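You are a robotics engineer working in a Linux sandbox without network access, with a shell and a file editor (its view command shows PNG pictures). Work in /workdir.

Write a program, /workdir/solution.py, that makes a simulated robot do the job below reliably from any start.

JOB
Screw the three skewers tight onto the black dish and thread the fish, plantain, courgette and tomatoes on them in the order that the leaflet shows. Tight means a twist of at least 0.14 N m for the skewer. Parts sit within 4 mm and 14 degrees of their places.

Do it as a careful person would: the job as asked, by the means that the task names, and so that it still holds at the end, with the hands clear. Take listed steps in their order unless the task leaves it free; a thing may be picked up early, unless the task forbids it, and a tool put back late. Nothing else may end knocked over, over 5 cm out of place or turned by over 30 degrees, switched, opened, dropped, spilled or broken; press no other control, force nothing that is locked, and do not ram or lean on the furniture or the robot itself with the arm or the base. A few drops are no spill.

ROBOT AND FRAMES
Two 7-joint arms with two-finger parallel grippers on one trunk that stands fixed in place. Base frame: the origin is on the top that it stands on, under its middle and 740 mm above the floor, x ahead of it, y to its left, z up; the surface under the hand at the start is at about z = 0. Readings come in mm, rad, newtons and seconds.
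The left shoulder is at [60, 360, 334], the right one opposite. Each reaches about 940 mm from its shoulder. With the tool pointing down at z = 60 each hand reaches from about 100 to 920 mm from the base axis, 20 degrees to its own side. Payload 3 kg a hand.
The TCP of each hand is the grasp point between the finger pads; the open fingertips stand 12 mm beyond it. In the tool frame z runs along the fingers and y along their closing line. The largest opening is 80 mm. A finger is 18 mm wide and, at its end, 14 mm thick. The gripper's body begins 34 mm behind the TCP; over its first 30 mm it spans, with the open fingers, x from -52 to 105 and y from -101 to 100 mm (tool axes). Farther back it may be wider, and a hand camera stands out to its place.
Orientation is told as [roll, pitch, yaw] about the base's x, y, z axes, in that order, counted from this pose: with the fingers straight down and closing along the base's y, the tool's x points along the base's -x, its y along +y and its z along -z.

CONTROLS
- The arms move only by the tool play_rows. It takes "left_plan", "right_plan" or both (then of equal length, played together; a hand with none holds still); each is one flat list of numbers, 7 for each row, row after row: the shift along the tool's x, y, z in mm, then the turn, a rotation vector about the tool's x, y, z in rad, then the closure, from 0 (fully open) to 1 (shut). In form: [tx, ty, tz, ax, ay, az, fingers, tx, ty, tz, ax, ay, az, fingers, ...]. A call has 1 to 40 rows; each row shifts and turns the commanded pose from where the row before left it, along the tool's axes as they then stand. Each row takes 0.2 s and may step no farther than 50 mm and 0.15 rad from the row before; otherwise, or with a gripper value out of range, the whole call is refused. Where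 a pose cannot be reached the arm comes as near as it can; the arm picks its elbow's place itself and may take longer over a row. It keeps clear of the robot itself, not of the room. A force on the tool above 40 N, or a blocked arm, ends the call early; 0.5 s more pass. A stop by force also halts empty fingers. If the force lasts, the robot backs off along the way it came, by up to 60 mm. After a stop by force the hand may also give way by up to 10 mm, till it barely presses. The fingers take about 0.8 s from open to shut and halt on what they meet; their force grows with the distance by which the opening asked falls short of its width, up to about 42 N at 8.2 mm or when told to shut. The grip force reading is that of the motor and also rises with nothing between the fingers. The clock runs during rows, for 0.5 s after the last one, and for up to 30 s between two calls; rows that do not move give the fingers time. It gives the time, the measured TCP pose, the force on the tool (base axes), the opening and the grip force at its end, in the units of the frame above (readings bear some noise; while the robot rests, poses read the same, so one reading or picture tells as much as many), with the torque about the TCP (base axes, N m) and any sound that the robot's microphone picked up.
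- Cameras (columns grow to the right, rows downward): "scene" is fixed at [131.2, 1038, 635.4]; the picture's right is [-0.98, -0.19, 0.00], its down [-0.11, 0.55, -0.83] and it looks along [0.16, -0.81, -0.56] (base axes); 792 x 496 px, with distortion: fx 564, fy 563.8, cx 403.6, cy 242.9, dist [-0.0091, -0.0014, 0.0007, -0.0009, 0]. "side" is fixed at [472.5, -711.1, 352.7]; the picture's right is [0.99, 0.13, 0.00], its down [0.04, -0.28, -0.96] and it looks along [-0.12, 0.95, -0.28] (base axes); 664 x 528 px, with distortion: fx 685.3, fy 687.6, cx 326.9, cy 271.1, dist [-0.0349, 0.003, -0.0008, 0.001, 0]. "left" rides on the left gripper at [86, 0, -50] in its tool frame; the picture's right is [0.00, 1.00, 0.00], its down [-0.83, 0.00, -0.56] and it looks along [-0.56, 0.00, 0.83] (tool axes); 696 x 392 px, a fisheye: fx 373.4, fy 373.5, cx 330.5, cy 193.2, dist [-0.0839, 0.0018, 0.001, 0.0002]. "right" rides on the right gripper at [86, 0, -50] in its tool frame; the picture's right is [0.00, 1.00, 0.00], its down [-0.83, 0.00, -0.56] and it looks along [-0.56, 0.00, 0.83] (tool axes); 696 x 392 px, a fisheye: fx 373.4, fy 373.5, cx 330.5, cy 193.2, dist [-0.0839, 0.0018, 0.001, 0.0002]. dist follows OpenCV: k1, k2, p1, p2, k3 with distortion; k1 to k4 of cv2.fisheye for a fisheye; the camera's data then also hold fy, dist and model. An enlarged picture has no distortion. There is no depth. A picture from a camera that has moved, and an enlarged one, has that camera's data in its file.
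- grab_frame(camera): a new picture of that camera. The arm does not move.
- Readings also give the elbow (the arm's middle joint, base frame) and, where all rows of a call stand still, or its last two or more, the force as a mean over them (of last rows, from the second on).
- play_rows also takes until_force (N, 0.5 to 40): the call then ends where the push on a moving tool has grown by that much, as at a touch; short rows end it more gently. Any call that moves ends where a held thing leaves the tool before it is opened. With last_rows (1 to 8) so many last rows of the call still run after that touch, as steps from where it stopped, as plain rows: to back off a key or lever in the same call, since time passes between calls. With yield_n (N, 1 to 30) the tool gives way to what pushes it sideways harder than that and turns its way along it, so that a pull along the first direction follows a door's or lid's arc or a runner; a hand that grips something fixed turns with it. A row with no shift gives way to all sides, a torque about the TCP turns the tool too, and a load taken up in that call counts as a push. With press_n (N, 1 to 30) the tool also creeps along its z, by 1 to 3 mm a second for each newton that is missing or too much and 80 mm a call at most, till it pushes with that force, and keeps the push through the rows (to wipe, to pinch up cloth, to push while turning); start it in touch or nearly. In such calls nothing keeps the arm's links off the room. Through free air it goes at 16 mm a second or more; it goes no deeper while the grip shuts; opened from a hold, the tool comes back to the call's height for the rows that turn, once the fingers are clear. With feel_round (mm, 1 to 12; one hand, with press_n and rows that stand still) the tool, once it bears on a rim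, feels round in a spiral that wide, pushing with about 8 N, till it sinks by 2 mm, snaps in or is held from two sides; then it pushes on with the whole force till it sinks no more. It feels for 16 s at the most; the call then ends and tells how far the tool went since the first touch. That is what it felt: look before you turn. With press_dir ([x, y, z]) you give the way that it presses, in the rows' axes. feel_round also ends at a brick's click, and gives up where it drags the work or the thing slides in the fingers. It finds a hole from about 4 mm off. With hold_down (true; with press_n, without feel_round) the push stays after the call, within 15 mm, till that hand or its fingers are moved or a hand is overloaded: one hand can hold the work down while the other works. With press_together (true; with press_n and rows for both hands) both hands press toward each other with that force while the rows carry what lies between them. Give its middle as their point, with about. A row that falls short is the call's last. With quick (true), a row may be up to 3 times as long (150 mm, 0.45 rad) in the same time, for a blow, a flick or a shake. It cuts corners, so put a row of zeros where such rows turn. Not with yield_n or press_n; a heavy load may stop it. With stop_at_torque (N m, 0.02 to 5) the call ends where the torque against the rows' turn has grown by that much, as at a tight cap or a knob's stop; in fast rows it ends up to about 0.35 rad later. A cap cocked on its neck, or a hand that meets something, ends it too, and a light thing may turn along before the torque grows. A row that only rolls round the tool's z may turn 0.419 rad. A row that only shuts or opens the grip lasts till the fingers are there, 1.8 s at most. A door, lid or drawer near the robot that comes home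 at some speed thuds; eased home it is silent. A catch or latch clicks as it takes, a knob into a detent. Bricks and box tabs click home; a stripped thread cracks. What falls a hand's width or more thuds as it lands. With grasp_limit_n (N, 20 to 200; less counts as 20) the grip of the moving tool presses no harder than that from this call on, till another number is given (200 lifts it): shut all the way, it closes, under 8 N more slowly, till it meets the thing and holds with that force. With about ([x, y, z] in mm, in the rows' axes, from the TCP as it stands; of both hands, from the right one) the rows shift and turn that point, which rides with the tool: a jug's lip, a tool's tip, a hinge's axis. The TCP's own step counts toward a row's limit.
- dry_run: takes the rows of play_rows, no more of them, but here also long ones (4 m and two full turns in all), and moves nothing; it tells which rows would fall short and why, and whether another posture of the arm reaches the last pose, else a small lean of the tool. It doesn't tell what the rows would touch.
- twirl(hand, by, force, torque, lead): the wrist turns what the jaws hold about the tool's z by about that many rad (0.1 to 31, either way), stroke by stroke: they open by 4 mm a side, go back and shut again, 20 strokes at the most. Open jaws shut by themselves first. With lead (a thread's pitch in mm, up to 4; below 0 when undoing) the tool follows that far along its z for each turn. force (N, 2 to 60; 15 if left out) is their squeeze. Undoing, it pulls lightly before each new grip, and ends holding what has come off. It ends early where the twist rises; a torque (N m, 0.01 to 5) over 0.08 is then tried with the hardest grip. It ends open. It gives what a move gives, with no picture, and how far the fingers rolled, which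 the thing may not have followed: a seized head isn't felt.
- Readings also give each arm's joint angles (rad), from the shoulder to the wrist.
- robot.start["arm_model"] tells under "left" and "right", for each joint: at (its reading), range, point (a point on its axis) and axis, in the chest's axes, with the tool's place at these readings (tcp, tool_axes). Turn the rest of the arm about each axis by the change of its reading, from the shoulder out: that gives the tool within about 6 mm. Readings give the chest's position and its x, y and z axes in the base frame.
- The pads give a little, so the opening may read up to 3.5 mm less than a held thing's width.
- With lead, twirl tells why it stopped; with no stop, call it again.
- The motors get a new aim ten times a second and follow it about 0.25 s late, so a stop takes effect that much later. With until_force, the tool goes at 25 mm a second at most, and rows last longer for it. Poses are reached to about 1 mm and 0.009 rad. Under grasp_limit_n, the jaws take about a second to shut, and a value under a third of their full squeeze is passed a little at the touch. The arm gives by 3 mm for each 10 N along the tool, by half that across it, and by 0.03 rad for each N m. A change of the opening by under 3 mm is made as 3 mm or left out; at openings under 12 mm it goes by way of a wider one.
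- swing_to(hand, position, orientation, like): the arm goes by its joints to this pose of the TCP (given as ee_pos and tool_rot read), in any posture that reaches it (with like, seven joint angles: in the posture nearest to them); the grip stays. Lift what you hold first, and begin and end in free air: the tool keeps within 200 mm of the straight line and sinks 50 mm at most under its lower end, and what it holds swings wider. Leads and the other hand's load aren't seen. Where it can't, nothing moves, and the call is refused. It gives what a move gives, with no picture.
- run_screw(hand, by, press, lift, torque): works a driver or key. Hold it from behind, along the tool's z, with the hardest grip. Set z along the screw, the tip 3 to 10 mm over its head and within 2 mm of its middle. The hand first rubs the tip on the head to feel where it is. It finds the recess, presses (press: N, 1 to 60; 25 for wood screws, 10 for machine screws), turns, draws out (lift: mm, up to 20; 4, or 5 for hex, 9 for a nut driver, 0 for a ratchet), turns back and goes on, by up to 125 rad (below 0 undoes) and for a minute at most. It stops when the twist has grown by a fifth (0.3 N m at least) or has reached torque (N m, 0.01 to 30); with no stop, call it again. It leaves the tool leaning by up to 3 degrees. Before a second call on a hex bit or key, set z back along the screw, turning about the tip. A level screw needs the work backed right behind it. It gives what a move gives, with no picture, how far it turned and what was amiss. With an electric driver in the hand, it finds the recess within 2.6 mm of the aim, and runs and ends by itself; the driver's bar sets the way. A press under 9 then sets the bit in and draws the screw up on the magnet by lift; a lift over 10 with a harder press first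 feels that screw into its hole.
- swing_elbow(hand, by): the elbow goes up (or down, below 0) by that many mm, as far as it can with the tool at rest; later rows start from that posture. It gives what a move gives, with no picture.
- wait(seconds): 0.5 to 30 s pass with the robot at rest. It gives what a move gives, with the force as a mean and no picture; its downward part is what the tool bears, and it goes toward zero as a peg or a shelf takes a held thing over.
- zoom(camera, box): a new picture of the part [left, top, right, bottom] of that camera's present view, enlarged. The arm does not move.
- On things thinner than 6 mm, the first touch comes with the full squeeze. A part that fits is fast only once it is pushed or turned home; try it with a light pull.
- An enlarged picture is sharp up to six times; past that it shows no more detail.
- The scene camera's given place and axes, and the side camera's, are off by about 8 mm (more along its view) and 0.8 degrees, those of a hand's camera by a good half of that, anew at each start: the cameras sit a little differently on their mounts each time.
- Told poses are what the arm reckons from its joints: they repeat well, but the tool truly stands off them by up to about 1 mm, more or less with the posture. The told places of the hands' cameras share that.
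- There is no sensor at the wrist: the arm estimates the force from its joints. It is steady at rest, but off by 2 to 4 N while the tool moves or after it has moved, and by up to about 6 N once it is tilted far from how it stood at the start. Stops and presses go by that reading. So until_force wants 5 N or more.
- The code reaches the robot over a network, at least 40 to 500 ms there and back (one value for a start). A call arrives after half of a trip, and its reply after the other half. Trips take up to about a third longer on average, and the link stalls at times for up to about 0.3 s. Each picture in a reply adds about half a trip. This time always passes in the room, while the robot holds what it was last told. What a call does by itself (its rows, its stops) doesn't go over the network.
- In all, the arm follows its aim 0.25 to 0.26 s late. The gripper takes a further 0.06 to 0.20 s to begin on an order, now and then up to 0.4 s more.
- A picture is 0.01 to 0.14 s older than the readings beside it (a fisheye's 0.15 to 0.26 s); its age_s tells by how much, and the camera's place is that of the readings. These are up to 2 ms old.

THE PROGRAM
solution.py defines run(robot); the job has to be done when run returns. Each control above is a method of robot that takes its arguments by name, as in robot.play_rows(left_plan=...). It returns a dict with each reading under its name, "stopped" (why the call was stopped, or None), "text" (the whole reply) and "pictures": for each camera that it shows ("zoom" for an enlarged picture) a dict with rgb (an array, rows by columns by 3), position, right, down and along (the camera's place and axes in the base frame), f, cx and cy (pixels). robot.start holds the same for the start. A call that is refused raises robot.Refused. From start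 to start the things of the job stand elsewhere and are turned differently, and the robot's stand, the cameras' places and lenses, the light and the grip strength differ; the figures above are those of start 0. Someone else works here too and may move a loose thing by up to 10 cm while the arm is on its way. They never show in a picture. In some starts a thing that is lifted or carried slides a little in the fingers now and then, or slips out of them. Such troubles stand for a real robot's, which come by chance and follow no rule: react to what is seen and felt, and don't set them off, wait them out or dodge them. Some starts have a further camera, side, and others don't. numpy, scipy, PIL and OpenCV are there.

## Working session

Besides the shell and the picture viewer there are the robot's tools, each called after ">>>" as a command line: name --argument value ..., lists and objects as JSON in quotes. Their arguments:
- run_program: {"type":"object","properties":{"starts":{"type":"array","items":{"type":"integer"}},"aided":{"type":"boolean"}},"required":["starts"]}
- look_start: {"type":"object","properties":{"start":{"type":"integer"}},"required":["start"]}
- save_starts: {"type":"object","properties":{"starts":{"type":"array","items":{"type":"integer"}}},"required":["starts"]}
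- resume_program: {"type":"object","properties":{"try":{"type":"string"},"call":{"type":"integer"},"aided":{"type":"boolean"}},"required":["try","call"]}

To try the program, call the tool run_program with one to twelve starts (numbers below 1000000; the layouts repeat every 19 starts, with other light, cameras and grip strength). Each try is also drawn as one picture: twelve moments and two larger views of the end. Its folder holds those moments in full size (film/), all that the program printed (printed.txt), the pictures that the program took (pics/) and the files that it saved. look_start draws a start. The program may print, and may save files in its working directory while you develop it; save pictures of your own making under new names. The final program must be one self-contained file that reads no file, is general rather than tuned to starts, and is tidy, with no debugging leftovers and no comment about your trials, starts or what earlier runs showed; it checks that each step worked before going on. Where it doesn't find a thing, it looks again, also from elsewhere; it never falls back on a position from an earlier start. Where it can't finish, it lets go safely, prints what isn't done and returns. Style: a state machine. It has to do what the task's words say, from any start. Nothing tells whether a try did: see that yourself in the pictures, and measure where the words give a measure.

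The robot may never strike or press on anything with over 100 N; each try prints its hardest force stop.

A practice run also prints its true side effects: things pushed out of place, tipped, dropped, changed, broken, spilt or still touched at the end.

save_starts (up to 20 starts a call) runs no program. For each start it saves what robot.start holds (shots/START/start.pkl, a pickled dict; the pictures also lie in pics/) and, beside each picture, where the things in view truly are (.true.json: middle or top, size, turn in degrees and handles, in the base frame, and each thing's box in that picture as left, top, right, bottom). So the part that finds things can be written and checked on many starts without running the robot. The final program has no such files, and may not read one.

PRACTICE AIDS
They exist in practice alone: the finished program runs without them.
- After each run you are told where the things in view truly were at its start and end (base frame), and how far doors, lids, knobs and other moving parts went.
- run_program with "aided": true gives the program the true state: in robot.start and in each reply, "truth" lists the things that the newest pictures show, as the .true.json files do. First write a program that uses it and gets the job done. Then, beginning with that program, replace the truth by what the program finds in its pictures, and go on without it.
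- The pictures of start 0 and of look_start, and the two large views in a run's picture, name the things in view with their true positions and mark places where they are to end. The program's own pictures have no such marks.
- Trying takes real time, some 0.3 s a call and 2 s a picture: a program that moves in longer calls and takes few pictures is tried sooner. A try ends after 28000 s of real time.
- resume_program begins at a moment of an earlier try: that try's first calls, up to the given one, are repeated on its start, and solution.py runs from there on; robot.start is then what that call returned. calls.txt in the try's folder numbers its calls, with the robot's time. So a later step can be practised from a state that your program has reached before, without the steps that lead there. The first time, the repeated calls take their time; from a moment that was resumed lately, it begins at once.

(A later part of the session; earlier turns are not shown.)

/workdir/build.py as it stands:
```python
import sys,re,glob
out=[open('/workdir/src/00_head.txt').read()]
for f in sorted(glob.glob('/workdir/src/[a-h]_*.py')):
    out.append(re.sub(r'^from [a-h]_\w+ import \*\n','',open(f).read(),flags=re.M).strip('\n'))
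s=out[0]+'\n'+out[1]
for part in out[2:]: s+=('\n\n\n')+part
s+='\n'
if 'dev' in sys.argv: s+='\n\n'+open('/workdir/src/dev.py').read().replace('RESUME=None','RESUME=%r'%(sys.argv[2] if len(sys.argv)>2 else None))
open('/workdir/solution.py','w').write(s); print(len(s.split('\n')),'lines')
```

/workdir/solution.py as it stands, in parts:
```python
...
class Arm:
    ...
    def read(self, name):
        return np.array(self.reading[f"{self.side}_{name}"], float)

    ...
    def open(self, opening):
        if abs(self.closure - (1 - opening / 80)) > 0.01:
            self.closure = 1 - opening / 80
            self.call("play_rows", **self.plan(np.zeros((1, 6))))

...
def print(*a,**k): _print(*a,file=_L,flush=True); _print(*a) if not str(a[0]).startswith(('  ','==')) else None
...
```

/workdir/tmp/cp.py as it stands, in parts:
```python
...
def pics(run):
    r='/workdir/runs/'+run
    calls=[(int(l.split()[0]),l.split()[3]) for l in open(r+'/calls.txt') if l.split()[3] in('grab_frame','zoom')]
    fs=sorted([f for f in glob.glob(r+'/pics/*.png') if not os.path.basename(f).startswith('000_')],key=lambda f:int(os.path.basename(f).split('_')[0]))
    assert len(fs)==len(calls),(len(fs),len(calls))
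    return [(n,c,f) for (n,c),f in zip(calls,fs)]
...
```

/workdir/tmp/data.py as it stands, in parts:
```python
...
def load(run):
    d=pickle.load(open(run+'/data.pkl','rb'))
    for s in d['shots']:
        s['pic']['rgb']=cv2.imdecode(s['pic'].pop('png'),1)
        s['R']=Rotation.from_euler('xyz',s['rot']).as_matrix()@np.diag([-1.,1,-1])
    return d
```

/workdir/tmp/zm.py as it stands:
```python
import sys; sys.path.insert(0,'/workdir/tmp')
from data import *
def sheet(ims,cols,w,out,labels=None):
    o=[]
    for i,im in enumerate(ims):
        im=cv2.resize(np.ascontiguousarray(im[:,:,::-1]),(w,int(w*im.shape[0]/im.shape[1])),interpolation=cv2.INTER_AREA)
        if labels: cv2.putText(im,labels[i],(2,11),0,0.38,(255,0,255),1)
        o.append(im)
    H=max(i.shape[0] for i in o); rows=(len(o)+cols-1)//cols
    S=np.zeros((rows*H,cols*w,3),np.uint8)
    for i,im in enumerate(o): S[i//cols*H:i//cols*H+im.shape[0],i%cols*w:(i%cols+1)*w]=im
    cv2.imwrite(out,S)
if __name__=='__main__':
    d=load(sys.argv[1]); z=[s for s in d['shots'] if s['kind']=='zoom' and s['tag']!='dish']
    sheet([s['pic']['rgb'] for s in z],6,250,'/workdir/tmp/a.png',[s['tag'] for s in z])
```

```bash
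cd /workdir; sed -n 199,219p runs/066_start130/log.txt | cut -c1-260; echo; grep -n "thud" runs/066_start1{28,30,31,33}/log.txt | cut -c1-230; echo; grep -nE "REFUSED|DRY" runs/066_start132/log.txt | cut -c1-330; sed -n 20,34p runs/066_start132/log.txt | cut -c1-220
```

```text
== #403 t=730 cpu=19 locate right ('fish', array([218., 167.,  18.]), 0)
   fit 2 [222.  170.1  25.5] tilt 4 yaw 51 q 0.92 || err [-1.   1.1  0.5] tilt 0 yaw 141.0
   resting_pose fish [222.4 170.5  24.5] d [0.4 0.4 0. ] tilt 0 yaw 51 q 0.89 || err [-0.6  1.5 -0.5] tilt 0 yaw 141.0
   fit 3 [222.1 169.7  25.8] tilt 3 yaw 51 q 0.75 || err [-0.9  0.7  0.8] tilt 0 yaw 141.0
   resting_pose fish [222.3 170.1  24.5] d [0.2 0.4 0. ] tilt 0 yaw 51 q 0.73 || err [-0.7  1.1 -0.5] tilt 0 yaw 141.0
== #416 t=743 cpu=19 pick right ('fish', array([222., 170.,  25.]), 0)
   descent right [222. 170.  31.] yaw 51 lean 0 roll 0 (array([-0., -0.,  6.]), array([-0., -0., -1.]))
   pick fish [222.2 169.8  24.5] d [-0.2 -0.3  0. ] tilt 0 yaw 141 q 0.88 || err [-0.8  0.8 -0.5] tilt 0 yaw 141.0
   #423 play_rows {'until_force': 8} [222.3, 170.3, 30.0] F [-0.4, -0.3, 1.3] Tz 0.12 op 48.8 0.1  
   eased 6 35.0 33.29 33.7 1.6
== #431 t=765 cpu=20 carry right ('fish', array([222., 170.,  25.]), 0)
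   descent right [375.  89. 134.] yaw -178 lean -0 roll -0 (array([ 0.2, -0. ,  5.8]), array([-0., -0., -1.]))
== #433 t=769 cpu=20 align right ('fish', array([222., 170.,  25.]), 0)
   dish [377.65  14.59   4.74] d [ 0.34 -0.9  -0.  ] q 0.68
   dish [377.84  14.76   4.75] d [0.18 0.17 0.  ] q 0.64
== #439 t=773 cpu=20 thread right ('fish', array([222., 170.,  25.]), 0)
   #441 play_rows {'until_force': 6} [375.4, 88.7, 170.5] F [-0.2, 0.1, 2.3] Tz 0.11 op 33.3 0.9 stopped in row 16 (right hand): the held thing left the tool; the commanded pose is now the measured one 
   depth 10.8 off [0.4 0.5] STOP
   #442 play_rows {} [375.5, 88.8, 170.4] F [-0.2, 0.2, 2.0] Tz 0.13 op 48.5 0.1  heard: thud
== #444 t=781 cpu=20 inspect right ('fish', array([222., 170.,  25.]), 0)
   askew -2 dish -88 err [-75.8 -97.8  57. ] tilt 0 yaw -119.0

runs/066_start128/log.txt:160:   #338 play_rows {} [284.1, 32.2, 144.0] F [-0.6, 1.1, 0.5] Tz -0.07 op 53.8 0.1  heard: thud
runs/066_start128/log.txt:184:   #375 play_rows {} [305.7, -37.7, 133.5] F [0.5, 1.7, 1.2] Tz 0.04 op 57.1 0.1  heard: thud
runs/066_start130/log.txt:194:   #397 play_rows {} [377.0, 16.4, 133.0] F [0.9, -0.5, 0.6] Tz 0.12 op 57.0 0.0  heard: thud
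runs/066_start130/log.txt:217:   #442 play_rows {} [375.5, 88.8, 170.4] F [-0.2, 0.2, 2.0] Tz 0.13 op 48.5 0.1  heard: thud
runs/066_start130/log.txt:296:   #599 play_rows {} [380.2, -57.4, 168.8] F [0.7, 0.3, 1.2] Tz -0.05 op 56.2 0.1  heard: thud
runs/066_start131/log.txt:285:   #568 play_rows {} [336.3, -273.4, 162.7] F [0.6, 0.4, 0.1] Tz 0.1 op 56.7 0.2  heard: thud
runs/066_start133/log.txt:56:   #147 play_rows {} [396.1, -176.2, 329.7] F [0.9, -1.0, 0.5] Tz -0.09 op 30.4 0.0  heard: thud
runs/066_start133/log.txt:188:   #428 play_rows {} [349.4, 200.1, 133.4] F [-2.0, -0.3, 0.4] Tz 0.0 op 57.2 0.1  heard: thud

446:   REFUSED swing_to it found no way there; nothing moved [289. 347. 235.]
451:   REFUSED swing_to it found no way there; nothing moved [292. 349. 235.]
455:   DRY left hand would fall short: row 2 (row 2: the arm would meet the robot's body; short by 4.0 mm and 0.0 rad; no clear posture reaches the last pose from here; it does with the tool turned by [-0.175, 0.035, 0.192] rad about the base axes)
456:   DRY left hand would fall short: row 2 (row 2: the arm would meet the robot's body; short by 4.0 mm and 0.0 rad; no clear posture reaches the last pose from here; it does with the tool turned by [-0.175, 0.035, 0.192] rad about the base axes)
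457:   DRY left hand would fall short: row 2 (row 2: the arm would meet the robot's body; short by 4.0 mm and 0.0 rad; no clear posture reaches the last pose from here; it does with the tool turned by [-0.175, 0.035, 0.192] rad about the base axes)
== #87 t=160 cpu=11 survey right ('courgette', array([354., -37.,  22.]), None)
   POSTURE [-0.77 -0.02  0.29  1.82 -0.13  2.05 -0.19] [-0.48 -0.01  0.    1.82 -0.13  2.06 -0.19]
   dish [311.4   82.3    0.02] d [-3.6   0.3   0.02] q 0.20
   [('cour', 355, -36), ('plan', 306, 218), ('fish', 493, 289), ('plan', 245, 295), ('cour', 413, -333), ('skew', 342, -209), ('fish', 268, 438), ('plan', 337, 502), ('cour', 194, -63), ('toma', 507, -306), ('toma', 589,
== #113 t=196 cpu=13 choose left 
== #113 t=196 cpu=14 locate left ('skewer', array([ 342., -209.,   30.]), 1)
   fit_skewer skewer [ 341.4 -211.2   28.9] d [0.4 0.2 2.8] tilt 0 yaw 0 q 0.88 || err [ 0.4  0.8 -2.1] tilt 0 yaw -89.0
   resting_pose skewer [ 340.6 -210.6   30.5] d [-0.8  0.5  0. ] tilt 0 yaw 0 q 0.80 || err [-0.4  1.4 -0.5] tilt 0 yaw -89.0
== #121 t=209 cpu=15 pick left ('skewer', array([ 341., -211.,   30.]), 1)
   descent left [ 341. -211.  133.] yaw -60 lean 0 roll 0 (array([  0. ,   0. , 102.5]), array([ 0.,  0., -1.]))
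   pick skewer [ 340.5 -210.    30.5] d [-0.1  0.7  0. ] tilt 0 yaw 0 q 0.76 || err [-0.5  2.  -0.5] tilt 0 yaw -89.0
   #128 play_rows {'until_force': 8} [340.6, -211.0, 133.3] F [0.5, -1.1, 1.8] Tz 0.06 op 20.3 0.0  
   #129 play_rows {'grasp_limit_n': 200} [340.7, -211.0, 133.4] F [0.6, -1.0, 1.9] Tz 0.05 op 4.9 42.5  
== #131 t=225 cpu=15 carry left ('skewer', array([ 341., -210.,   30.]), 1)
   descent left [312.  82. 139.] yaw -44 lean 0 roll 0 (array([  0.7,   0. , 102.9]), array([ 0.,  0., -1.]))
```

```bash
cd /workdir; sed -n 10,19p runs/066_start132/log.txt | cut -c1-260; sed -n 444,470p runs/066_start132/log.txt | cut -c1-160; grep -n "POSTURE" runs/066_start1*/log.txt | cut -c1-140 | head; grep -n "leant\|Warning" runs/06[456]*/log.txt | head
```

```text
   fit 2 [355.5 -36.7  22.4] tilt 1 yaw -0 q 0.87 || err [1.5 0.3 1.4] tilt 0 yaw 127.0
   resting_pose courgette [355.5 -36.6  22.4] d [0.  0.1 0. ] tilt 0 yaw -0 q 0.87 || err [1.5 0.4 1.4] tilt 0 yaw 127.0
== #75 t=131 cpu=6 pick right ('courgette', array([355., -37.,  22.]), None)
   descent right [355. -37.  28.] yaw 45 lean 0 roll -0 (array([-0.,  0.,  6.]), array([ 0.,  0., -1.]))
   pick courgette [353.2 -37.9  22.4] d [-2.3 -1.3  0. ] tilt 0 yaw -0 q 0.86 || err [-0.8 -0.9  1.4] tilt 0 yaw 127.0
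   #82 play_rows {'until_force': 8} [355.0, -37.3, 28.2] F [1.8, -1.8, -0.2] Tz 0.14 op 57.1 0.1  
   #83 play_rows {'grasp_limit_n': 20} [355.0, -37.4, 28.3] F [1.8, -1.7, -0.1] Tz 0.13 op 41.2 18.6  
   #84 play_rows {} [355.8, -36.9, 73.9] F [1.6, 0.0, -1.2] Tz 0.02 op 32.5 0.1 stopped in row 4 (right hand): the held thing left the tool; the commanded pose is now the measured one 
pick: stopped in row 4 (right hand): the held thing left the tool; the commanded pose is now the measured one
== #84 t=155 cpu=11 recover right ('courgette', array([354., -37.,  22.]), None)
== #901 t=1627 cpu=45 choose right ('plantain', array([251., 295.,  19.]), 2)
== #901 t=1627 cpu=45 locate right ('fish', array([195., 347.,  18.]), 1)
   REFUSED swing_to it found no way there; nothing moved [289. 347. 235.]
   fit 2 [194.8 348.4  14. ] tilt 1 yaw 166 q 0.90 || err [0.8 1.4 1. ] tilt 0 yaw -104.0
   resting_pose fish [194.3 348.8  12.5] d [-0.4  0.4  0. ] tilt 0 yaw 166 q 0.88 || err [ 0.3  1.8 -0.5] tilt 0 yaw -104.0
   fit 3 [194.8 348.4  14.1] tilt 1 yaw 166 q 0.89 || err [0.8 1.4 1.1] tilt 0 yaw -104.0
   resting_pose fish [194.4 348.7  12.5] d [-0.4  0.3  0. ] tilt 0 yaw 166 q 0.87 || err [ 0.4  1.7 -0.5] tilt 0 yaw -104.0
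   REFUSED swing_to it found no way there; nothing moved [292. 349. 235.]
   fit 4 [194.8 348.4  14. ] tilt 1 yaw 166 q 0.89 || err [0.8 1.4 1. ] tilt 0 yaw -104.0
   resting_pose fish [194.4 348.7  12.5] d [-0.4  0.3  0. ] tilt 0 yaw 167 q 0.87 || err [ 0.4  1.7 -0.5] tilt 0 yaw -104.0
== #922 t=1655 cpu=47 pick right ('fish', array([194., 349.,  13.]), 1)
   DRY left hand would fall short: row 2 (row 2: the arm would meet the robot's body; short by 4.0 mm and 0.0 rad; no clear posture reaches the last pose from h
   DRY left hand would fall short: row 2 (row 2: the arm would meet the robot's body; short by 4.0 mm and 0.0 rad; no clear posture reaches the last pose from h
   DRY left hand would fall short: row 2 (row 2: the arm would meet the robot's body; short by 4.0 mm and 0.0 rad; no clear posture reaches the last pose from h
   descent left [194. 349.  28.] yaw 2 lean 45 roll 0 (array([-10.6,   0. ,  10.6]), array([ 0.71,  0.  , -0.71]))
   pick fish [193.6 347.9  12.5] d [-0.8 -0.8  0. ] tilt 0 yaw 167 q 0.81 || err [-0.4  0.9 -0.5] tilt 0 yaw -104.0
   #938 play_rows {'until_force': 8} [195.5, 349.2, 28.4] F [2.3, -1.1, 0.0] Tz -0.06 op 50.2 0.0  
   eased 12 38.4 34.54 34.5 1.7
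== #952 t=1703 cpu=48 carry left ('fish', array([194., 348.,  13.]), 1)
   no descent
== #952 t=1703 cpu=48 set_down left ('fish', array([194., 348.,  13.]), 1)
   descent left [532.  39.  29.] yaw -105 lean 45 roll 0 (array([-10.3,   0. ,  12.3]), array([ 0.71,  0.  , -0.71]))
   #956 play_rows {'until_force': 6} [531.7, 38.9, 26.9] F [0.7, -1.0, -0.5] Tz 0.1 op 34.2 0.1  
== #959 t=1720 cpu=48 choose left ('fish', array([532.,  40.,  11.]), 1)
== #959 t=1720 cpu=48 locate left ('fish', array([532.,  40.,  11.]), 1)
   fit 2 [531.5  39.4  11.6] tilt 6 yaw 67 q 0.85 || err [-0.5 -0.6 -1.4] tilt 0 yaw 156.0
   resting_pose fish [531.7  40.1  12.5] d [0.2 0.7 0. ] tilt 0 yaw 67 q 0.82 || err [-0.3  0.1 -0.5] tilt 0 yaw 156.0
runs/066_start128/log.txt:295:   POSTURE [ 0.73  0.02  0.25  2.28  0.14  1.08 -2.7 ] [ 0.97  0.02  0.    2.28  0.15  1.08 -2.71]
runs/066_start128/log.txt:311:   POSTURE [-0.47 -0.05  0.23  2.42  0.69  1.06  0.89] [-0.25 -0.05  0.    2.42  0.67  1.05  0.9 ]
runs/066_start129/log.txt:34:   POSTURE [ 1.4   0.   -0.37  2.44 -1.36  0.39 -1.11] [ 1.03  0.    0.    2.45 -1.36  0.4  -1.11]
runs/066_start130/log.txt:228:   POSTURE [-0.78 -0.01  0.3   1.82 -0.13  2.06 -0.19] [-0.48 -0.01  0.    1.82 -0.13  2.06 -0.19]
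runs/066_start131/log.txt:415:   POSTURE [1.04 0.03 0.24 2.4  1.01 0.49 1.47] [1.28 0.03 0.   2.39 1.01 0.5  1.47]
runs/066_start132/log.txt:21:   POSTURE [-0.77 -0.02  0.29  1.82 -0.13  2.05 -0.19] [-0.48 -0.01  0.    1.82 -0.13  2.06 -0.19]
runs/066_start132/log.txt:227:   POSTURE [-0.79 -0.01  0.31  1.82 -0.13  2.06 -0.2 ] [-0.48 -0.01  0.    1.82 -0.13  2.06 -0.19]
runs/066_start132/log.txt:259:   POSTURE [ 0.95  0.03  0.31  2.47 -1.11  0.14 -1.86] [ 1.25  0.02  0.    2.47 -1.08  0.13 -1.89]
runs/066_start133/log.txt:6:   POSTURE [0.43 0.03 0.34 2.27 0.14 1.42 0.21] [0.76 0.03 0.   2.27 0.15 1.42 0.2 ]
runs/066_start133/log.txt:369:   POSTURE [0.7  0.01 0.49 2.42 0.99 0.55 1.42] [1.19 0.01 0.   2.42 1.   0.55 1.41]
```

```bash
cd /workdir; python build.py; python -m py_compile solution.py; awk 'length>120' solution.py | wc -l; cp solution.py tmp/clean_v2.py; python - <<'EOF'
import ast,re,collections
s=open('solution.py').read(); t=ast.parse(s)
words=collections.Counter(re.findall(r'[A-Za-z_]\w*',s))
names=[n.name for n in ast.walk(t) if isinstance(n,(ast.FunctionDef,ast.ClassDef))]+[x.id for n in t.body if isinstance(n,ast.Assign) for g in n.targets for x in ast.walk(g) if isinstance(x,ast.Name)]
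print([n for n in names if words[n]<2 and not n.startswith('__')])
print(re.findall(r'open\(|pickle|truth|import \w+',s)[:30])
EOF
python -m pyflakes solution.py 2>&1 | head -5; grep -n "#" solution.py | cut -c1-140
```

```text
2048 lines
0
[]
['import copy', 'import itertools', 'import re', 'import cv2', 'import numpy', 'import ndimage', 'import distance', 'import Rotation', 'open(', 'open(', 'open(', 'open(', 'open(', 'open(', 'open(', 'open(']
python3.13: No module named pyflakes
20:ELBOW_UP = (0, 1, 3, 4, 5, 6)  # the joints that move; the third stays at 0
21:DRAWN_IN = (-0.87, 0, 2.56, 0, 1.45)  # joints 2 to 6 with the hand high and near the shoulder
268:SKEWER = Kind("skewer", 0, ring(12, -1), "grey")  # seen by the top of its nut
271:TEETH = 18  # round a nut
272:SOFT = (FISH, TOMATO)  # the jaws' least firm grip, of 20 N, would dent these
273:DIMMEST = {FISH: 0.3, SKEWER: 0.6}  # of its brightest part: these two have nearly the black dish's hue
453:    return fit_lying(views, nut - 6 * UP)  # what shows of a lying nut is its lit upper side
498:    [(-21, -102, -46), (21, 102, -34)],  # palm
499:    [(-32, -103, -155), (32, 103, -44)],  # body, and the knob above it
500:    [(-53, -45, -95), (-28, 45, -48)],  # box behind the body
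501:    [(69, -14, -73), (106, 14, -34)],  # camera
502:    [(25, -6, -98), (75, 6, -60)],  # camera stalk
503:    [(-52, -52, -275), (52, 52, -105)],  # wrist
719:    column(0, 0, 100, 52),  # the stand between the arms, its plate and its pole
731:        self.missed = []  # the closing lines of the grasps that failed
840:        self.askew = 0.0  # how far the piece that was threaded last has turned in its fall
1056:            view.masks = {**view.masks, "fish": view.masks["flesh"]}  # the dish has the hue of a fish's skin
1069:STROKE = 3 * np.pi / TEETH  # a tooth and a half: a nut that follows the fingers looks most unlike before
1134:    housing = wrist - 78 * arm.outward * axes[5]  # the forearm holds the wrist from one side
1371:# The leaflet's three skewers, from the one farthest from the dish's tab, each from the bottom up.
1378:NUT_GRIP = 32  # N; from 12 N on, the fingers slip round the nut only at a twist above 0.14 N m
1379:THREAD_ANGLE = 19.6  # a little more than the thread's three turns
1381:SURVEY_POSES = ((480, 403, 42), (480, 420, 12), (160, 420, 12), (160, 403, 42))  # y, x, lean
1382:CALIBRATION_POSES = (  # yaw from the arm's own direction, lean, sideways shift
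1420:    # Getting about
1532:    # States: getting to know the table
1659:    # States: fetching a thing
1857:    # States: fitting a thing
2013:    # States: mishaps and the end
```

>>> run_program --starts '[134,135,136,137,138,139]'

```text
start 134: the program ran to its end; ended at 1321 s after 792 calls; force stops 0; side effects: none; picture: runs/067_start134/film.png
truly, at the start (base frame, mm): skewer dish middle [260.0, -7.0, 15.0], turned 157.0 degrees; plantain slice middle [484.0, 221.0, 23.0], turned 71.0 degrees; fish chunk middle [184.0, 207.0, 13.0], turned -98.0 degrees; courgette slice middle [525.0, -290.0, 9.0], turned -115.0 degrees; cherry tomato middle [247.0, -211.0, 26.0], turned -142.0 degrees; courgette slice middle [509.0, 3.0, 9.0], turned -75.0 degrees; cherry tomato middle [442.0, -146.0, 15.0], turned -174.0 degrees; plantain slice middle [224.0, 368.0, 18.0], turned 147.0 degrees; fish chunk middle [385.0, 330.0, 25.0], turned -97.0 degrees; fish chunk middle [443.0, 79.0, 13.0], turned -16.0 degrees; courgette slice middle [395.0, -429.0, 9.0], turned 52.0 degrees; cherry tomato middle [467.0, -435.0, 14.0], turned 138.0 degrees; plantain slice middle [262.0, 180.0, 20.0], turned -42.0 degrees; skewer middle [279.0, -331.0, 85.0], turned -92.0 degrees; skewer middle [354.0, -333.0, 85.0], turned -92.0 degrees; skewer middle [429.0, -336.0, 85.0], turned -92.0 degrees
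truly, at the end (base frame, mm): skewer dish middle [263.0, -9.0, 15.0], turned 156.0 degrees; plantain slice middle [274.0, -15.0, 92.0], turned 11.0 degrees; fish chunk middle [344.0, -44.0, 70.0], turned 151.0 degrees; courgette slice middle [205.0, 16.0, 70.0], turned -17.0 degrees; cherry tomato middle [274.0, -14.0, 67.0], turned -106.0 degrees; courgette slice middle [275.0, -14.0, 45.0], turned -110.0 degrees; cherry tomato middle [205.0, 16.0, 92.0], turned 178.0 degrees; plantain slice middle [205.0, 15.0, 117.0], turned 155.0 degrees; fish chunk middle [274.0, -15.0, 115.0], turned 156.0 degrees; fish chunk middle [205.0, 16.0, 49.0], turned 151.0 degrees; courgette slice middle [344.0, -44.0, 91.0], turned 102.0 degrees; cherry tomato middle [342.0, -43.0, 113.0], turned 178.0 degrees; plantain slice middle [343.0, -44.0, 47.0], turned 160.0 degrees; skewer middle [206.0, 16.0, 91.0], turned 38.0 degrees; skewer middle [343.0, -44.0, 91.0], turned -35.0 degrees; skewer middle [274.0, -14.0, 91.0], turned -48.0 degrees

start 135: the program ran to its end; ended at 1319 s after 795 calls; force stops 0; side effects: none; picture: runs/067_start135/film.png
truly, at the start (base frame, mm): skewer dish middle [355.0, -92.0, 15.0], turned -89.0 degrees; plantain slice middle [459.0, 296.0, 11.0], turned 58.0 degrees; fish chunk middle [329.0, 205.0, 25.0], turned -153.0 degrees; courgette slice middle [427.0, -544.0, 9.0], turned 116.0 degrees; cherry tomato middle [487.0, -375.0, 26.0], turned 80.0 degrees; courgette slice middle [186.0, -401.0, 9.0], turned -113.0 degrees; cherry tomato middle [498.0, -488.0, 14.0], turned -172.0 degrees; plantain slice middle [526.0, -137.0, 11.0], turned 52.0 degrees; fish chunk middle [481.0, 37.0, 17.0], turned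 20.0 degrees; fish chunk middle [456.0, -81.0, 13.0], turned 154.0 degrees; courgette slice middle [227.0, -103.0, 9.0], turned 160.0 degrees; cherry tomato middle [503.0, -230.0, 14.0], turned 117.0 degrees; plantain slice middle [228.0, -18.0, 11.0], turned -52.0 degrees; skewer middle [285.0, -455.0, 85.0], turned -99.0 degrees; skewer middle [359.0, -467.0, 85.0], turned -99.0 degrees; skewer middle [433.0, -479.0, 85.0], turned -99.0 degrees
truly, at the end (base frame, mm): skewer dish middle [357.0, -92.0, 15.0], turned -89.0 degrees; plantain slice middle [359.0, -155.0, 117.0], turned 55.0 degrees; fish chunk middle [357.0, -79.0, 115.0], turned -90.0 degrees; courgette slice middle [358.0, -155.0, 70.0], turned -118.0 degrees; cherry tomato middle [355.0, -6.0, 113.0], turned 111.0 degrees; courgette slice middle [355.0, -5.0, 91.0], turned 46.0 degrees; cherry tomato middle [357.0, -79.0, 67.0], turned -112.0 degrees; plantain slice middle [356.0, -6.0, 47.0], turned -18.0 degrees; fish chunk middle [356.0, -5.0, 70.0], turned -92.0 degrees; fish chunk middle [358.0, -154.0, 49.0], turned -89.0 degrees; courgette slice middle [356.0, -80.0, 45.0], turned 122.0 degrees; cherry tomato middle [358.0, -155.0, 92.0], turned 140.0 degrees; plantain slice middle [358.0, -79.0, 92.0], turned -89.0 degrees; skewer middle [358.0, -155.0, 91.0], turned -69.0 degrees; skewer middle [356.0, -5.0, 91.0], turned -24.0 degrees; skewer middle [357.0, -80.0, 91.0], turned -24.0 degrees

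start 136: the program ran to its end; ended at 1679 s after 912 calls; force stops 0; side effects: none; picture: runs/067_start136/film.png
truly, at the start (base frame, mm): skewer dish middle [233.0, -106.0, 15.0], turned -89.0 degrees; plantain slice middle [370.0, 160.0, 23.0], turned -148.0 degrees; fish chunk middle [491.0, 10.0, 13.0], turned 55.0 degrees; courgette slice middle [431.0, -182.0, 15.0], turned 179.0 degrees; cherry tomato middle [194.0, -394.0, 14.0], turned -76.0 degrees; courgette slice middle [449.0, -75.0, 9.0], turned -37.0 degrees; cherry tomato middle [522.0, -468.0, 14.0], turned 45.0 degrees; plantain slice middle [316.0, 300.0, 11.0], turned -52.0 degrees; fish chunk middle [180.0, 57.0, 17.0], turned 175.0 degrees; fish chunk middle [145.0, 223.0, 13.0], turned 128.0 degrees; courgette slice middle [575.0, -293.0, 16.0], turned -169.0 degrees; cherry tomato middle [522.0, -142.0, 14.0], turned -86.0 degrees; plantain slice middle [225.0, 317.0, 11.0], turned -115.0 degrees; skewer middle [374.0, -384.0, 85.0], turned -84.0 degrees; skewer middle [449.0, -376.0, 85.0], turned -84.0 degrees; skewer middle [524.0, -368.0, 85.0], turned -84.0 degrees
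truly, at the end (base frame, mm): skewer dish middle [230.0, -104.0, 15.0], turned -91.0 degrees; plantain slice middle [232.0, -17.0, 47.0], turned -165.0 degrees; fish chunk middle [229.0, -166.0, 49.0], turned -93.0 degrees; courgette slice middle [230.0, -166.0, 70.0], turned -177.0 degrees; cherry tomato middle [232.0, -17.0, 113.0], turned 82.0 degrees; courgette slice middle [231.0, -91.0, 45.0], turned -40.0 degrees; cherry tomato middle [230.0, -166.0, 92.0], turned -84.0 degrees; plantain slice middle [230.0, -91.0, 92.0], turned 58.0 degrees; fish chunk middle [232.0, -17.0, 70.0], turned 88.0 degrees; fish chunk middle [231.0, -92.0, 115.0], turned -97.0 degrees; courgette slice middle [233.0, -16.0, 91.0], turned 29.0 degrees; cherry tomato middle [231.0, -90.0, 67.0], turned -52.0 degrees; plantain slice middle [229.0, -166.0, 117.0], turned -91.0 degrees; skewer middle [229.0, -166.0, 91.0], turned -37.0 degrees; skewer middle [231.0, -91.0, 91.0], turned -11.0 degrees; skewer middle [232.0, -16.0, 91.0], turned -23.0 degrees

start 137: the program ran to its end; ended at 1358 s after 822 calls; force stops 0; side effects: none; picture: runs/067_start137/film.png
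truly, at the start (base frame, mm): skewer dish middle [191.0, 86.0, 15.0], turned -3.0 degrees; plantain slice middle [206.0, 261.0, 11.0], turned -108.0 degrees; fish chunk middle [321.0, 277.0, 25.0], turned -85.0 degrees; courgette slice middle [273.0, -341.0, 9.0], turned 156.0 degrees; cherry tomato middle [192.0, -48.0, 14.0], turned 111.0 degrees; courgette slice middle [404.0, -11.0, 9.0], turned 3.0 degrees; cherry tomato middle [408.0, -198.0, 26.0], turned -86.0 degrees; plantain slice middle [406.0, 186.0, 11.0], turned 122.0 degrees; fish chunk middle [425.0, 430.0, 25.0], turned 82.0 degrees; fish chunk middle [502.0, 139.0, 13.0], turned -41.0 degrees; courgette slice middle [463.0, 68.0, 9.0], turned -133.0 degrees; cherry tomato middle [397.0, 74.0, 14.0], turned 87.0 degrees; plantain slice middle [320.0, 508.0, 11.0], turned -162.0 degrees; skewer middle [368.0, -241.0, 85.0], turned -99.0 degrees; skewer middle [442.0, -253.0, 85.0], turned -99.0 degrees; skewer middle [516.0, -266.0, 85.0], turned -99.0 degrees
truly, at the end (base frame, mm): skewer dish middle [189.0, 83.0, 15.0], turned -3.0 degrees; plantain slice middle [103.0, 88.0, 47.0], turned -148.0 degrees; fish chunk middle [176.0, 84.0, 115.0], turned -5.0 degrees; courgette slice middle [102.0, 87.0, 91.0], turned -126.0 degrees; cherry tomato middle [177.0, 83.0, 67.0], turned 122.0 degrees; courgette slice middle [176.0, 83.0, 45.0], turned 13.0 degrees; cherry tomato middle [102.0, 87.0, 113.0], turned -116.0 degrees; plantain slice middle [177.0, 83.0, 92.0], turned 68.0 degrees; fish chunk middle [102.0, 88.0, 70.0], turned -4.0 degrees; fish chunk middle [252.0, 78.0, 49.0], turned -3.0 degrees; courgette slice middle [252.0, 79.0, 70.0], turned -122.0 degrees; cherry tomato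 middle [251.0, 79.0, 92.0], turned 91.0 degrees; plantain slice middle [251.0, 79.0, 117.0], turned 140.0 degrees; skewer middle [252.0, 79.0, 91.0], turned -58.0 degrees; skewer middle [102.0, 88.0, 91.0], turned -28.0 degrees; skewer middle [177.0, 84.0, 91.0], turned -56.0 degrees

start 138: the program ran to its end; ended at 1461 s after 793 calls; force stops 0; side effects: none; picture: runs/067_start138/film.png
truly, at the start (base frame, mm): skewer dish middle [355.0, -88.0, 15.0], turned -90.0 degrees; plantain slice middle [472.0, -51.0, 11.0], turned 41.0 degrees; fish chunk middle [351.0, 92.0, 25.0], turned -95.0 degrees; courgette slice middle [367.0, -531.0, 9.0], turned -162.0 degrees; cherry tomato middle [293.0, -543.0, 14.0], turned -179.0 degrees; courgette slice middle [527.0, -394.0, 9.0], turned 77.0 degrees; cherry tomato middle [230.0, -99.0, 14.0], turned 108.0 degrees; plantain slice middle [418.0, 186.0, 23.0], turned -83.0 degrees; fish chunk middle [208.0, 12.0, 13.0], turned -125.0 degrees; fish chunk middle [184.0, 196.0, 13.0], turned -36.0 degrees; courgette slice middle [344.0, -362.0, 21.0], turned 139.0 degrees; cherry tomato middle [461.0, -129.0, 14.0], turned 134.0 degrees; plantain slice middle [435.0, 308.0, 11.0], turned 174.0 degrees; skewer middle [269.0, -424.0, 85.0], turned -88.0 degrees; skewer middle [344.0, -422.0, 85.0], turned -88.0 degrees; skewer middle [419.0, -420.0, 85.0], turned -88.0 degrees
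truly, at the end (base frame, mm): skewer dish middle [358.0, -88.0, 15.0], turned -90.0 degrees; plantain slice middle [359.0, -1.0, 47.0], turned 58.0 degrees; fish chunk middle [359.0, -151.0, 49.0], turned -92.0 degrees; courgette slice middle [359.0, -76.0, 45.0], turned -93.0 degrees; cherry tomato middle [358.0, -1.0, 113.0], turned -103.0 degrees; courgette slice middle [358.0, -152.0, 70.0], turned 109.0 degrees; cherry tomato middle [358.0, -75.0, 67.0], turned 91.0 degrees; plantain slice middle [358.0, -76.0, 92.0], turned -90.0 degrees; fish chunk middle [359.0, -1.0, 70.0], turned -84.0 degrees; fish chunk middle [359.0, -75.0, 115.0], turned -91.0 degrees; courgette slice middle [358.0, -1.0, 91.0], turned -165.0 degrees; cherry tomato middle [359.0, -151.0, 92.0], turned 128.0 degrees; plantain slice middle [358.0, -151.0, 117.0], turned -159.0 degrees; skewer middle [358.0, -151.0, 91.0], turned -90.0 degrees; skewer middle [358.0, -76.0, 91.0], turned -30.0 degrees; skewer middle [358.0, -1.0, 91.0], turned -30.0 degrees

start 139: the program ran to its end; ended at 1215 s after 753 calls; force stops 0; side effects: none; picture: runs/067_start139/film.png
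truly, at the start (base frame, mm): skewer dish middle [278.0, -83.0, 15.0], turned 177.0 degrees; plantain slice middle [417.0, 225.0, 23.0], turned -132.0 degrees; fish chunk middle [468.0, 39.0, 25.0], turned -69.0 degrees; courgette slice middle [519.0, -301.0, 9.0], turned 133.0 degrees; cherry tomato middle [233.0, -215.0, 14.0], turned 10.0 degrees; courgette slice middle [440.0, -214.0, 9.0], turned 68.0 degrees; cherry tomato middle [386.0, -516.0, 14.0], turned 58.0 degrees; plantain slice middle [527.0, -83.0, 11.0], turned 78.0 degrees; fish chunk middle [197.0, 50.0, 13.0], turned 9.0 degrees; fish chunk middle [188.0, 225.0, 13.0], turned -12.0 degrees; courgette slice middle [218.0, -485.0, 15.0], turned 12.0 degrees; cherry tomato middle [381.0, -370.0, 26.0], turned 104.0 degrees; plantain slice middle [203.0, 157.0, 11.0], turned 32.0 degrees; skewer middle [280.0, -445.0, 85.0], turned -90.0 degrees; skewer middle [355.0, -445.0, 85.0], turned -90.0 degrees; skewer middle [430.0, -445.0, 85.0], turned -90.0 degrees
truly, at the end (base frame, mm): skewer dish middle [280.0, -82.0, 15.0], turned 177.0 degrees; plantain slice middle [218.0, -79.0, 117.0], turned 106.0 degrees; fish chunk middle [218.0, -79.0, 49.0], turned 169.0 degrees; courgette slice middle [217.0, -79.0, 70.0], turned -172.0 degrees; cherry tomato middle [293.0, -82.0, 67.0], turned 41.0 degrees; courgette slice middle [292.0, -83.0, 45.0], turned 113.0 degrees; cherry tomato middle [217.0, -79.0, 92.0], turned -175.0 degrees; plantain slice middle [367.0, -86.0, 47.0], turned 105.0 degrees; fish chunk middle [367.0, -86.0, 70.0], turned -179.0 degrees; fish chunk middle [293.0, -84.0, 115.0], turned 176.0 degrees; courgette slice middle [368.0, -86.0, 91.0], turned -46.0 degrees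; cherry tomato middle [367.0, -87.0, 113.0], turned 0.0 degrees; plantain slice middle [293.0, -83.0, 92.0], turned 33.0 degrees; skewer middle [218.0, -79.0, 91.0], turned 10.0 degrees; skewer middle [368.0, -87.0, 91.0], turned -35.0 degrees; skewer middle [293.0, -83.0, 91.0], turned -21.0 degrees
```

View /workdir/runs/067_start136/film.png

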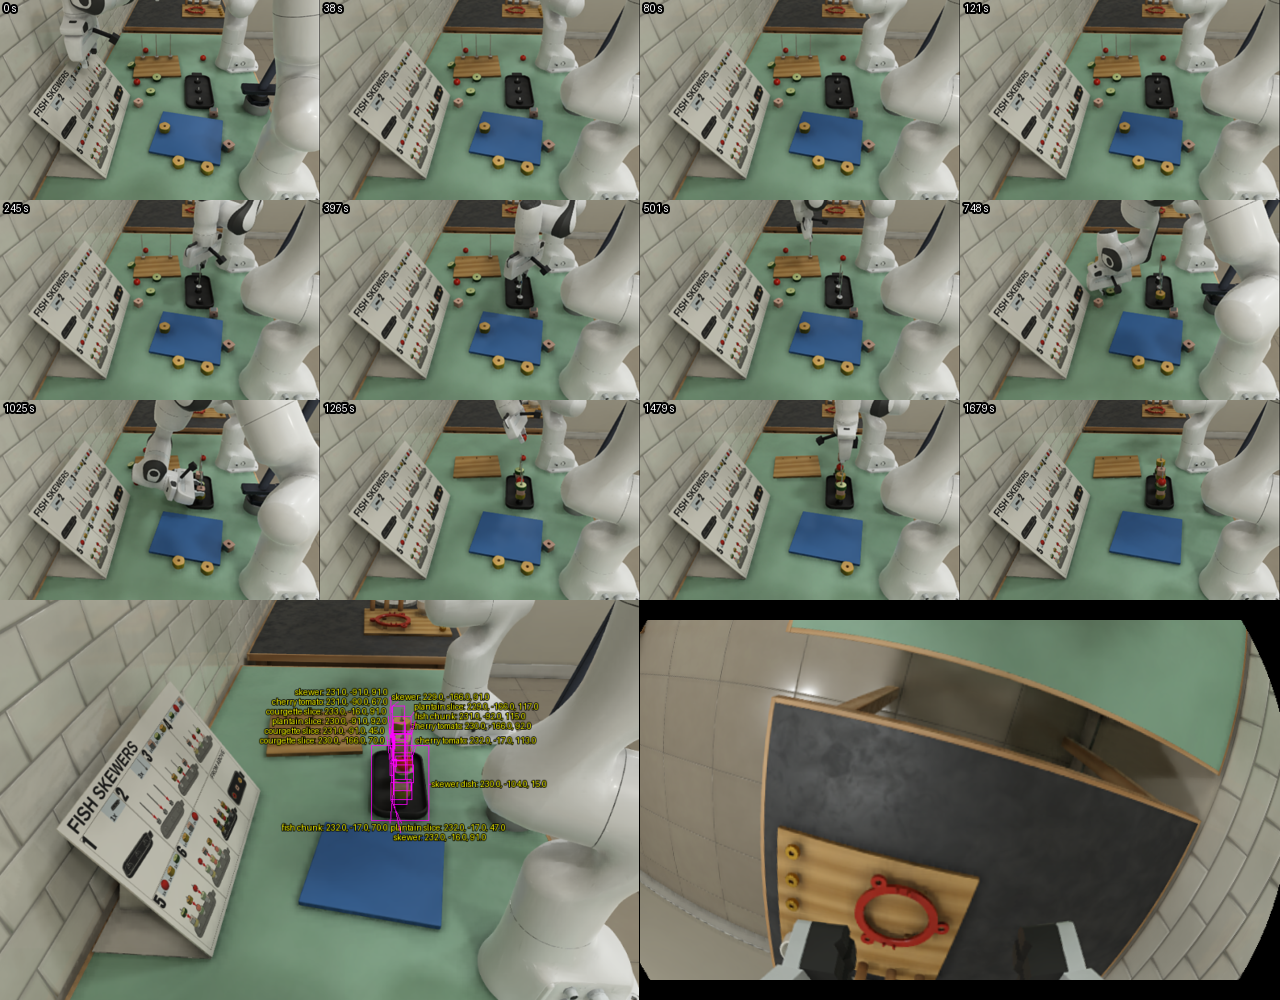

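```bash
cd /workdir; cat runs/067_*/printed.txt; ls runs/067_start136/film | tail -4; ls runs/067_start136/pics | wc -l;  ls runs/067_start136/pics | tail -4; cat tmp/cp.py
```

```text
08_1025s.png
09_1265s.png
10_1479s.png
11_1679s.png
434
965_left.json
965_left.png
966_zoom.json
966_zoom.png
# cp.py cols w RUN a b [zoom|frame] : pictures of a clean run by call number
import sys,glob,os,cv2; sys.path.insert(0,'/workdir/tmp')
from zm import sheet
def pics(run):
    r='/workdir/runs/'+run
    calls=[(int(l.split()[0]),l.split()[3]) for l in open(r+'/calls.txt') if l.split()[3] in('grab_frame','zoom')]
    fs=sorted([f for f in glob.glob(r+'/pics/*.png') if not os.path.basename(f).startswith('000_')],key=lambda f:int(os.path.basename(f).split('_')[0]))
    assert len(fs)==len(calls),(len(fs),len(calls))
    return [(n,c,f) for (n,c),f in zip(calls,fs)]
if __name__=='__main__':
    cols,w,run,a,b,*k=sys.argv[1:]
    P=[p for p in pics(run) if int(a)<=p[0]<=int(b) and (not k or (p[1]=='zoom')==(k[0]=='zoom'))]
    sheet([cv2.imread(f)[...,::-1] for _,_,f in P],int(cols),int(w),'/workdir/tmp/a.png',['#%d %s'%(n,os.path.basename(f)) for n,_,f in P])
```

```bash
cd /workdir; export OMP_NUM_THREADS=1; python - <<'EOF'
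import sys,cv2,json,numpy as np; sys.path.insert(0,'tmp')
from cp import pics; from zm import sheet
P=[p for p in pics('067_start136') if p[1]=='zoom']
out=[]
for n,_,f in P:
    j=json.load(open(f[:-4]+'.json')); e,a=np.array(j['position']),np.array(j['along'])
    for name,t in (('p0',[232,-17,70]),('p1',[231,-92,115]),('p2',[229,-166,49])):
        if np.linalg.norm(np.cross(np.array(t)-e,a))<8 and a[0]>0.25: out.append((n,name,f))
print([o[:2] for o in out])
sheet([cv2.imread(f)[...,::-1] for _,_,f in out[-6:]],3,300,'tmp/a.png',['#%d %s'%o[:2] for o in out[-6:]])
EOF
```

```text
[(155, 'p0'), (394, 'p2'), (484, 'p0'), (504, 'p0'), (802, 'p1')]
```

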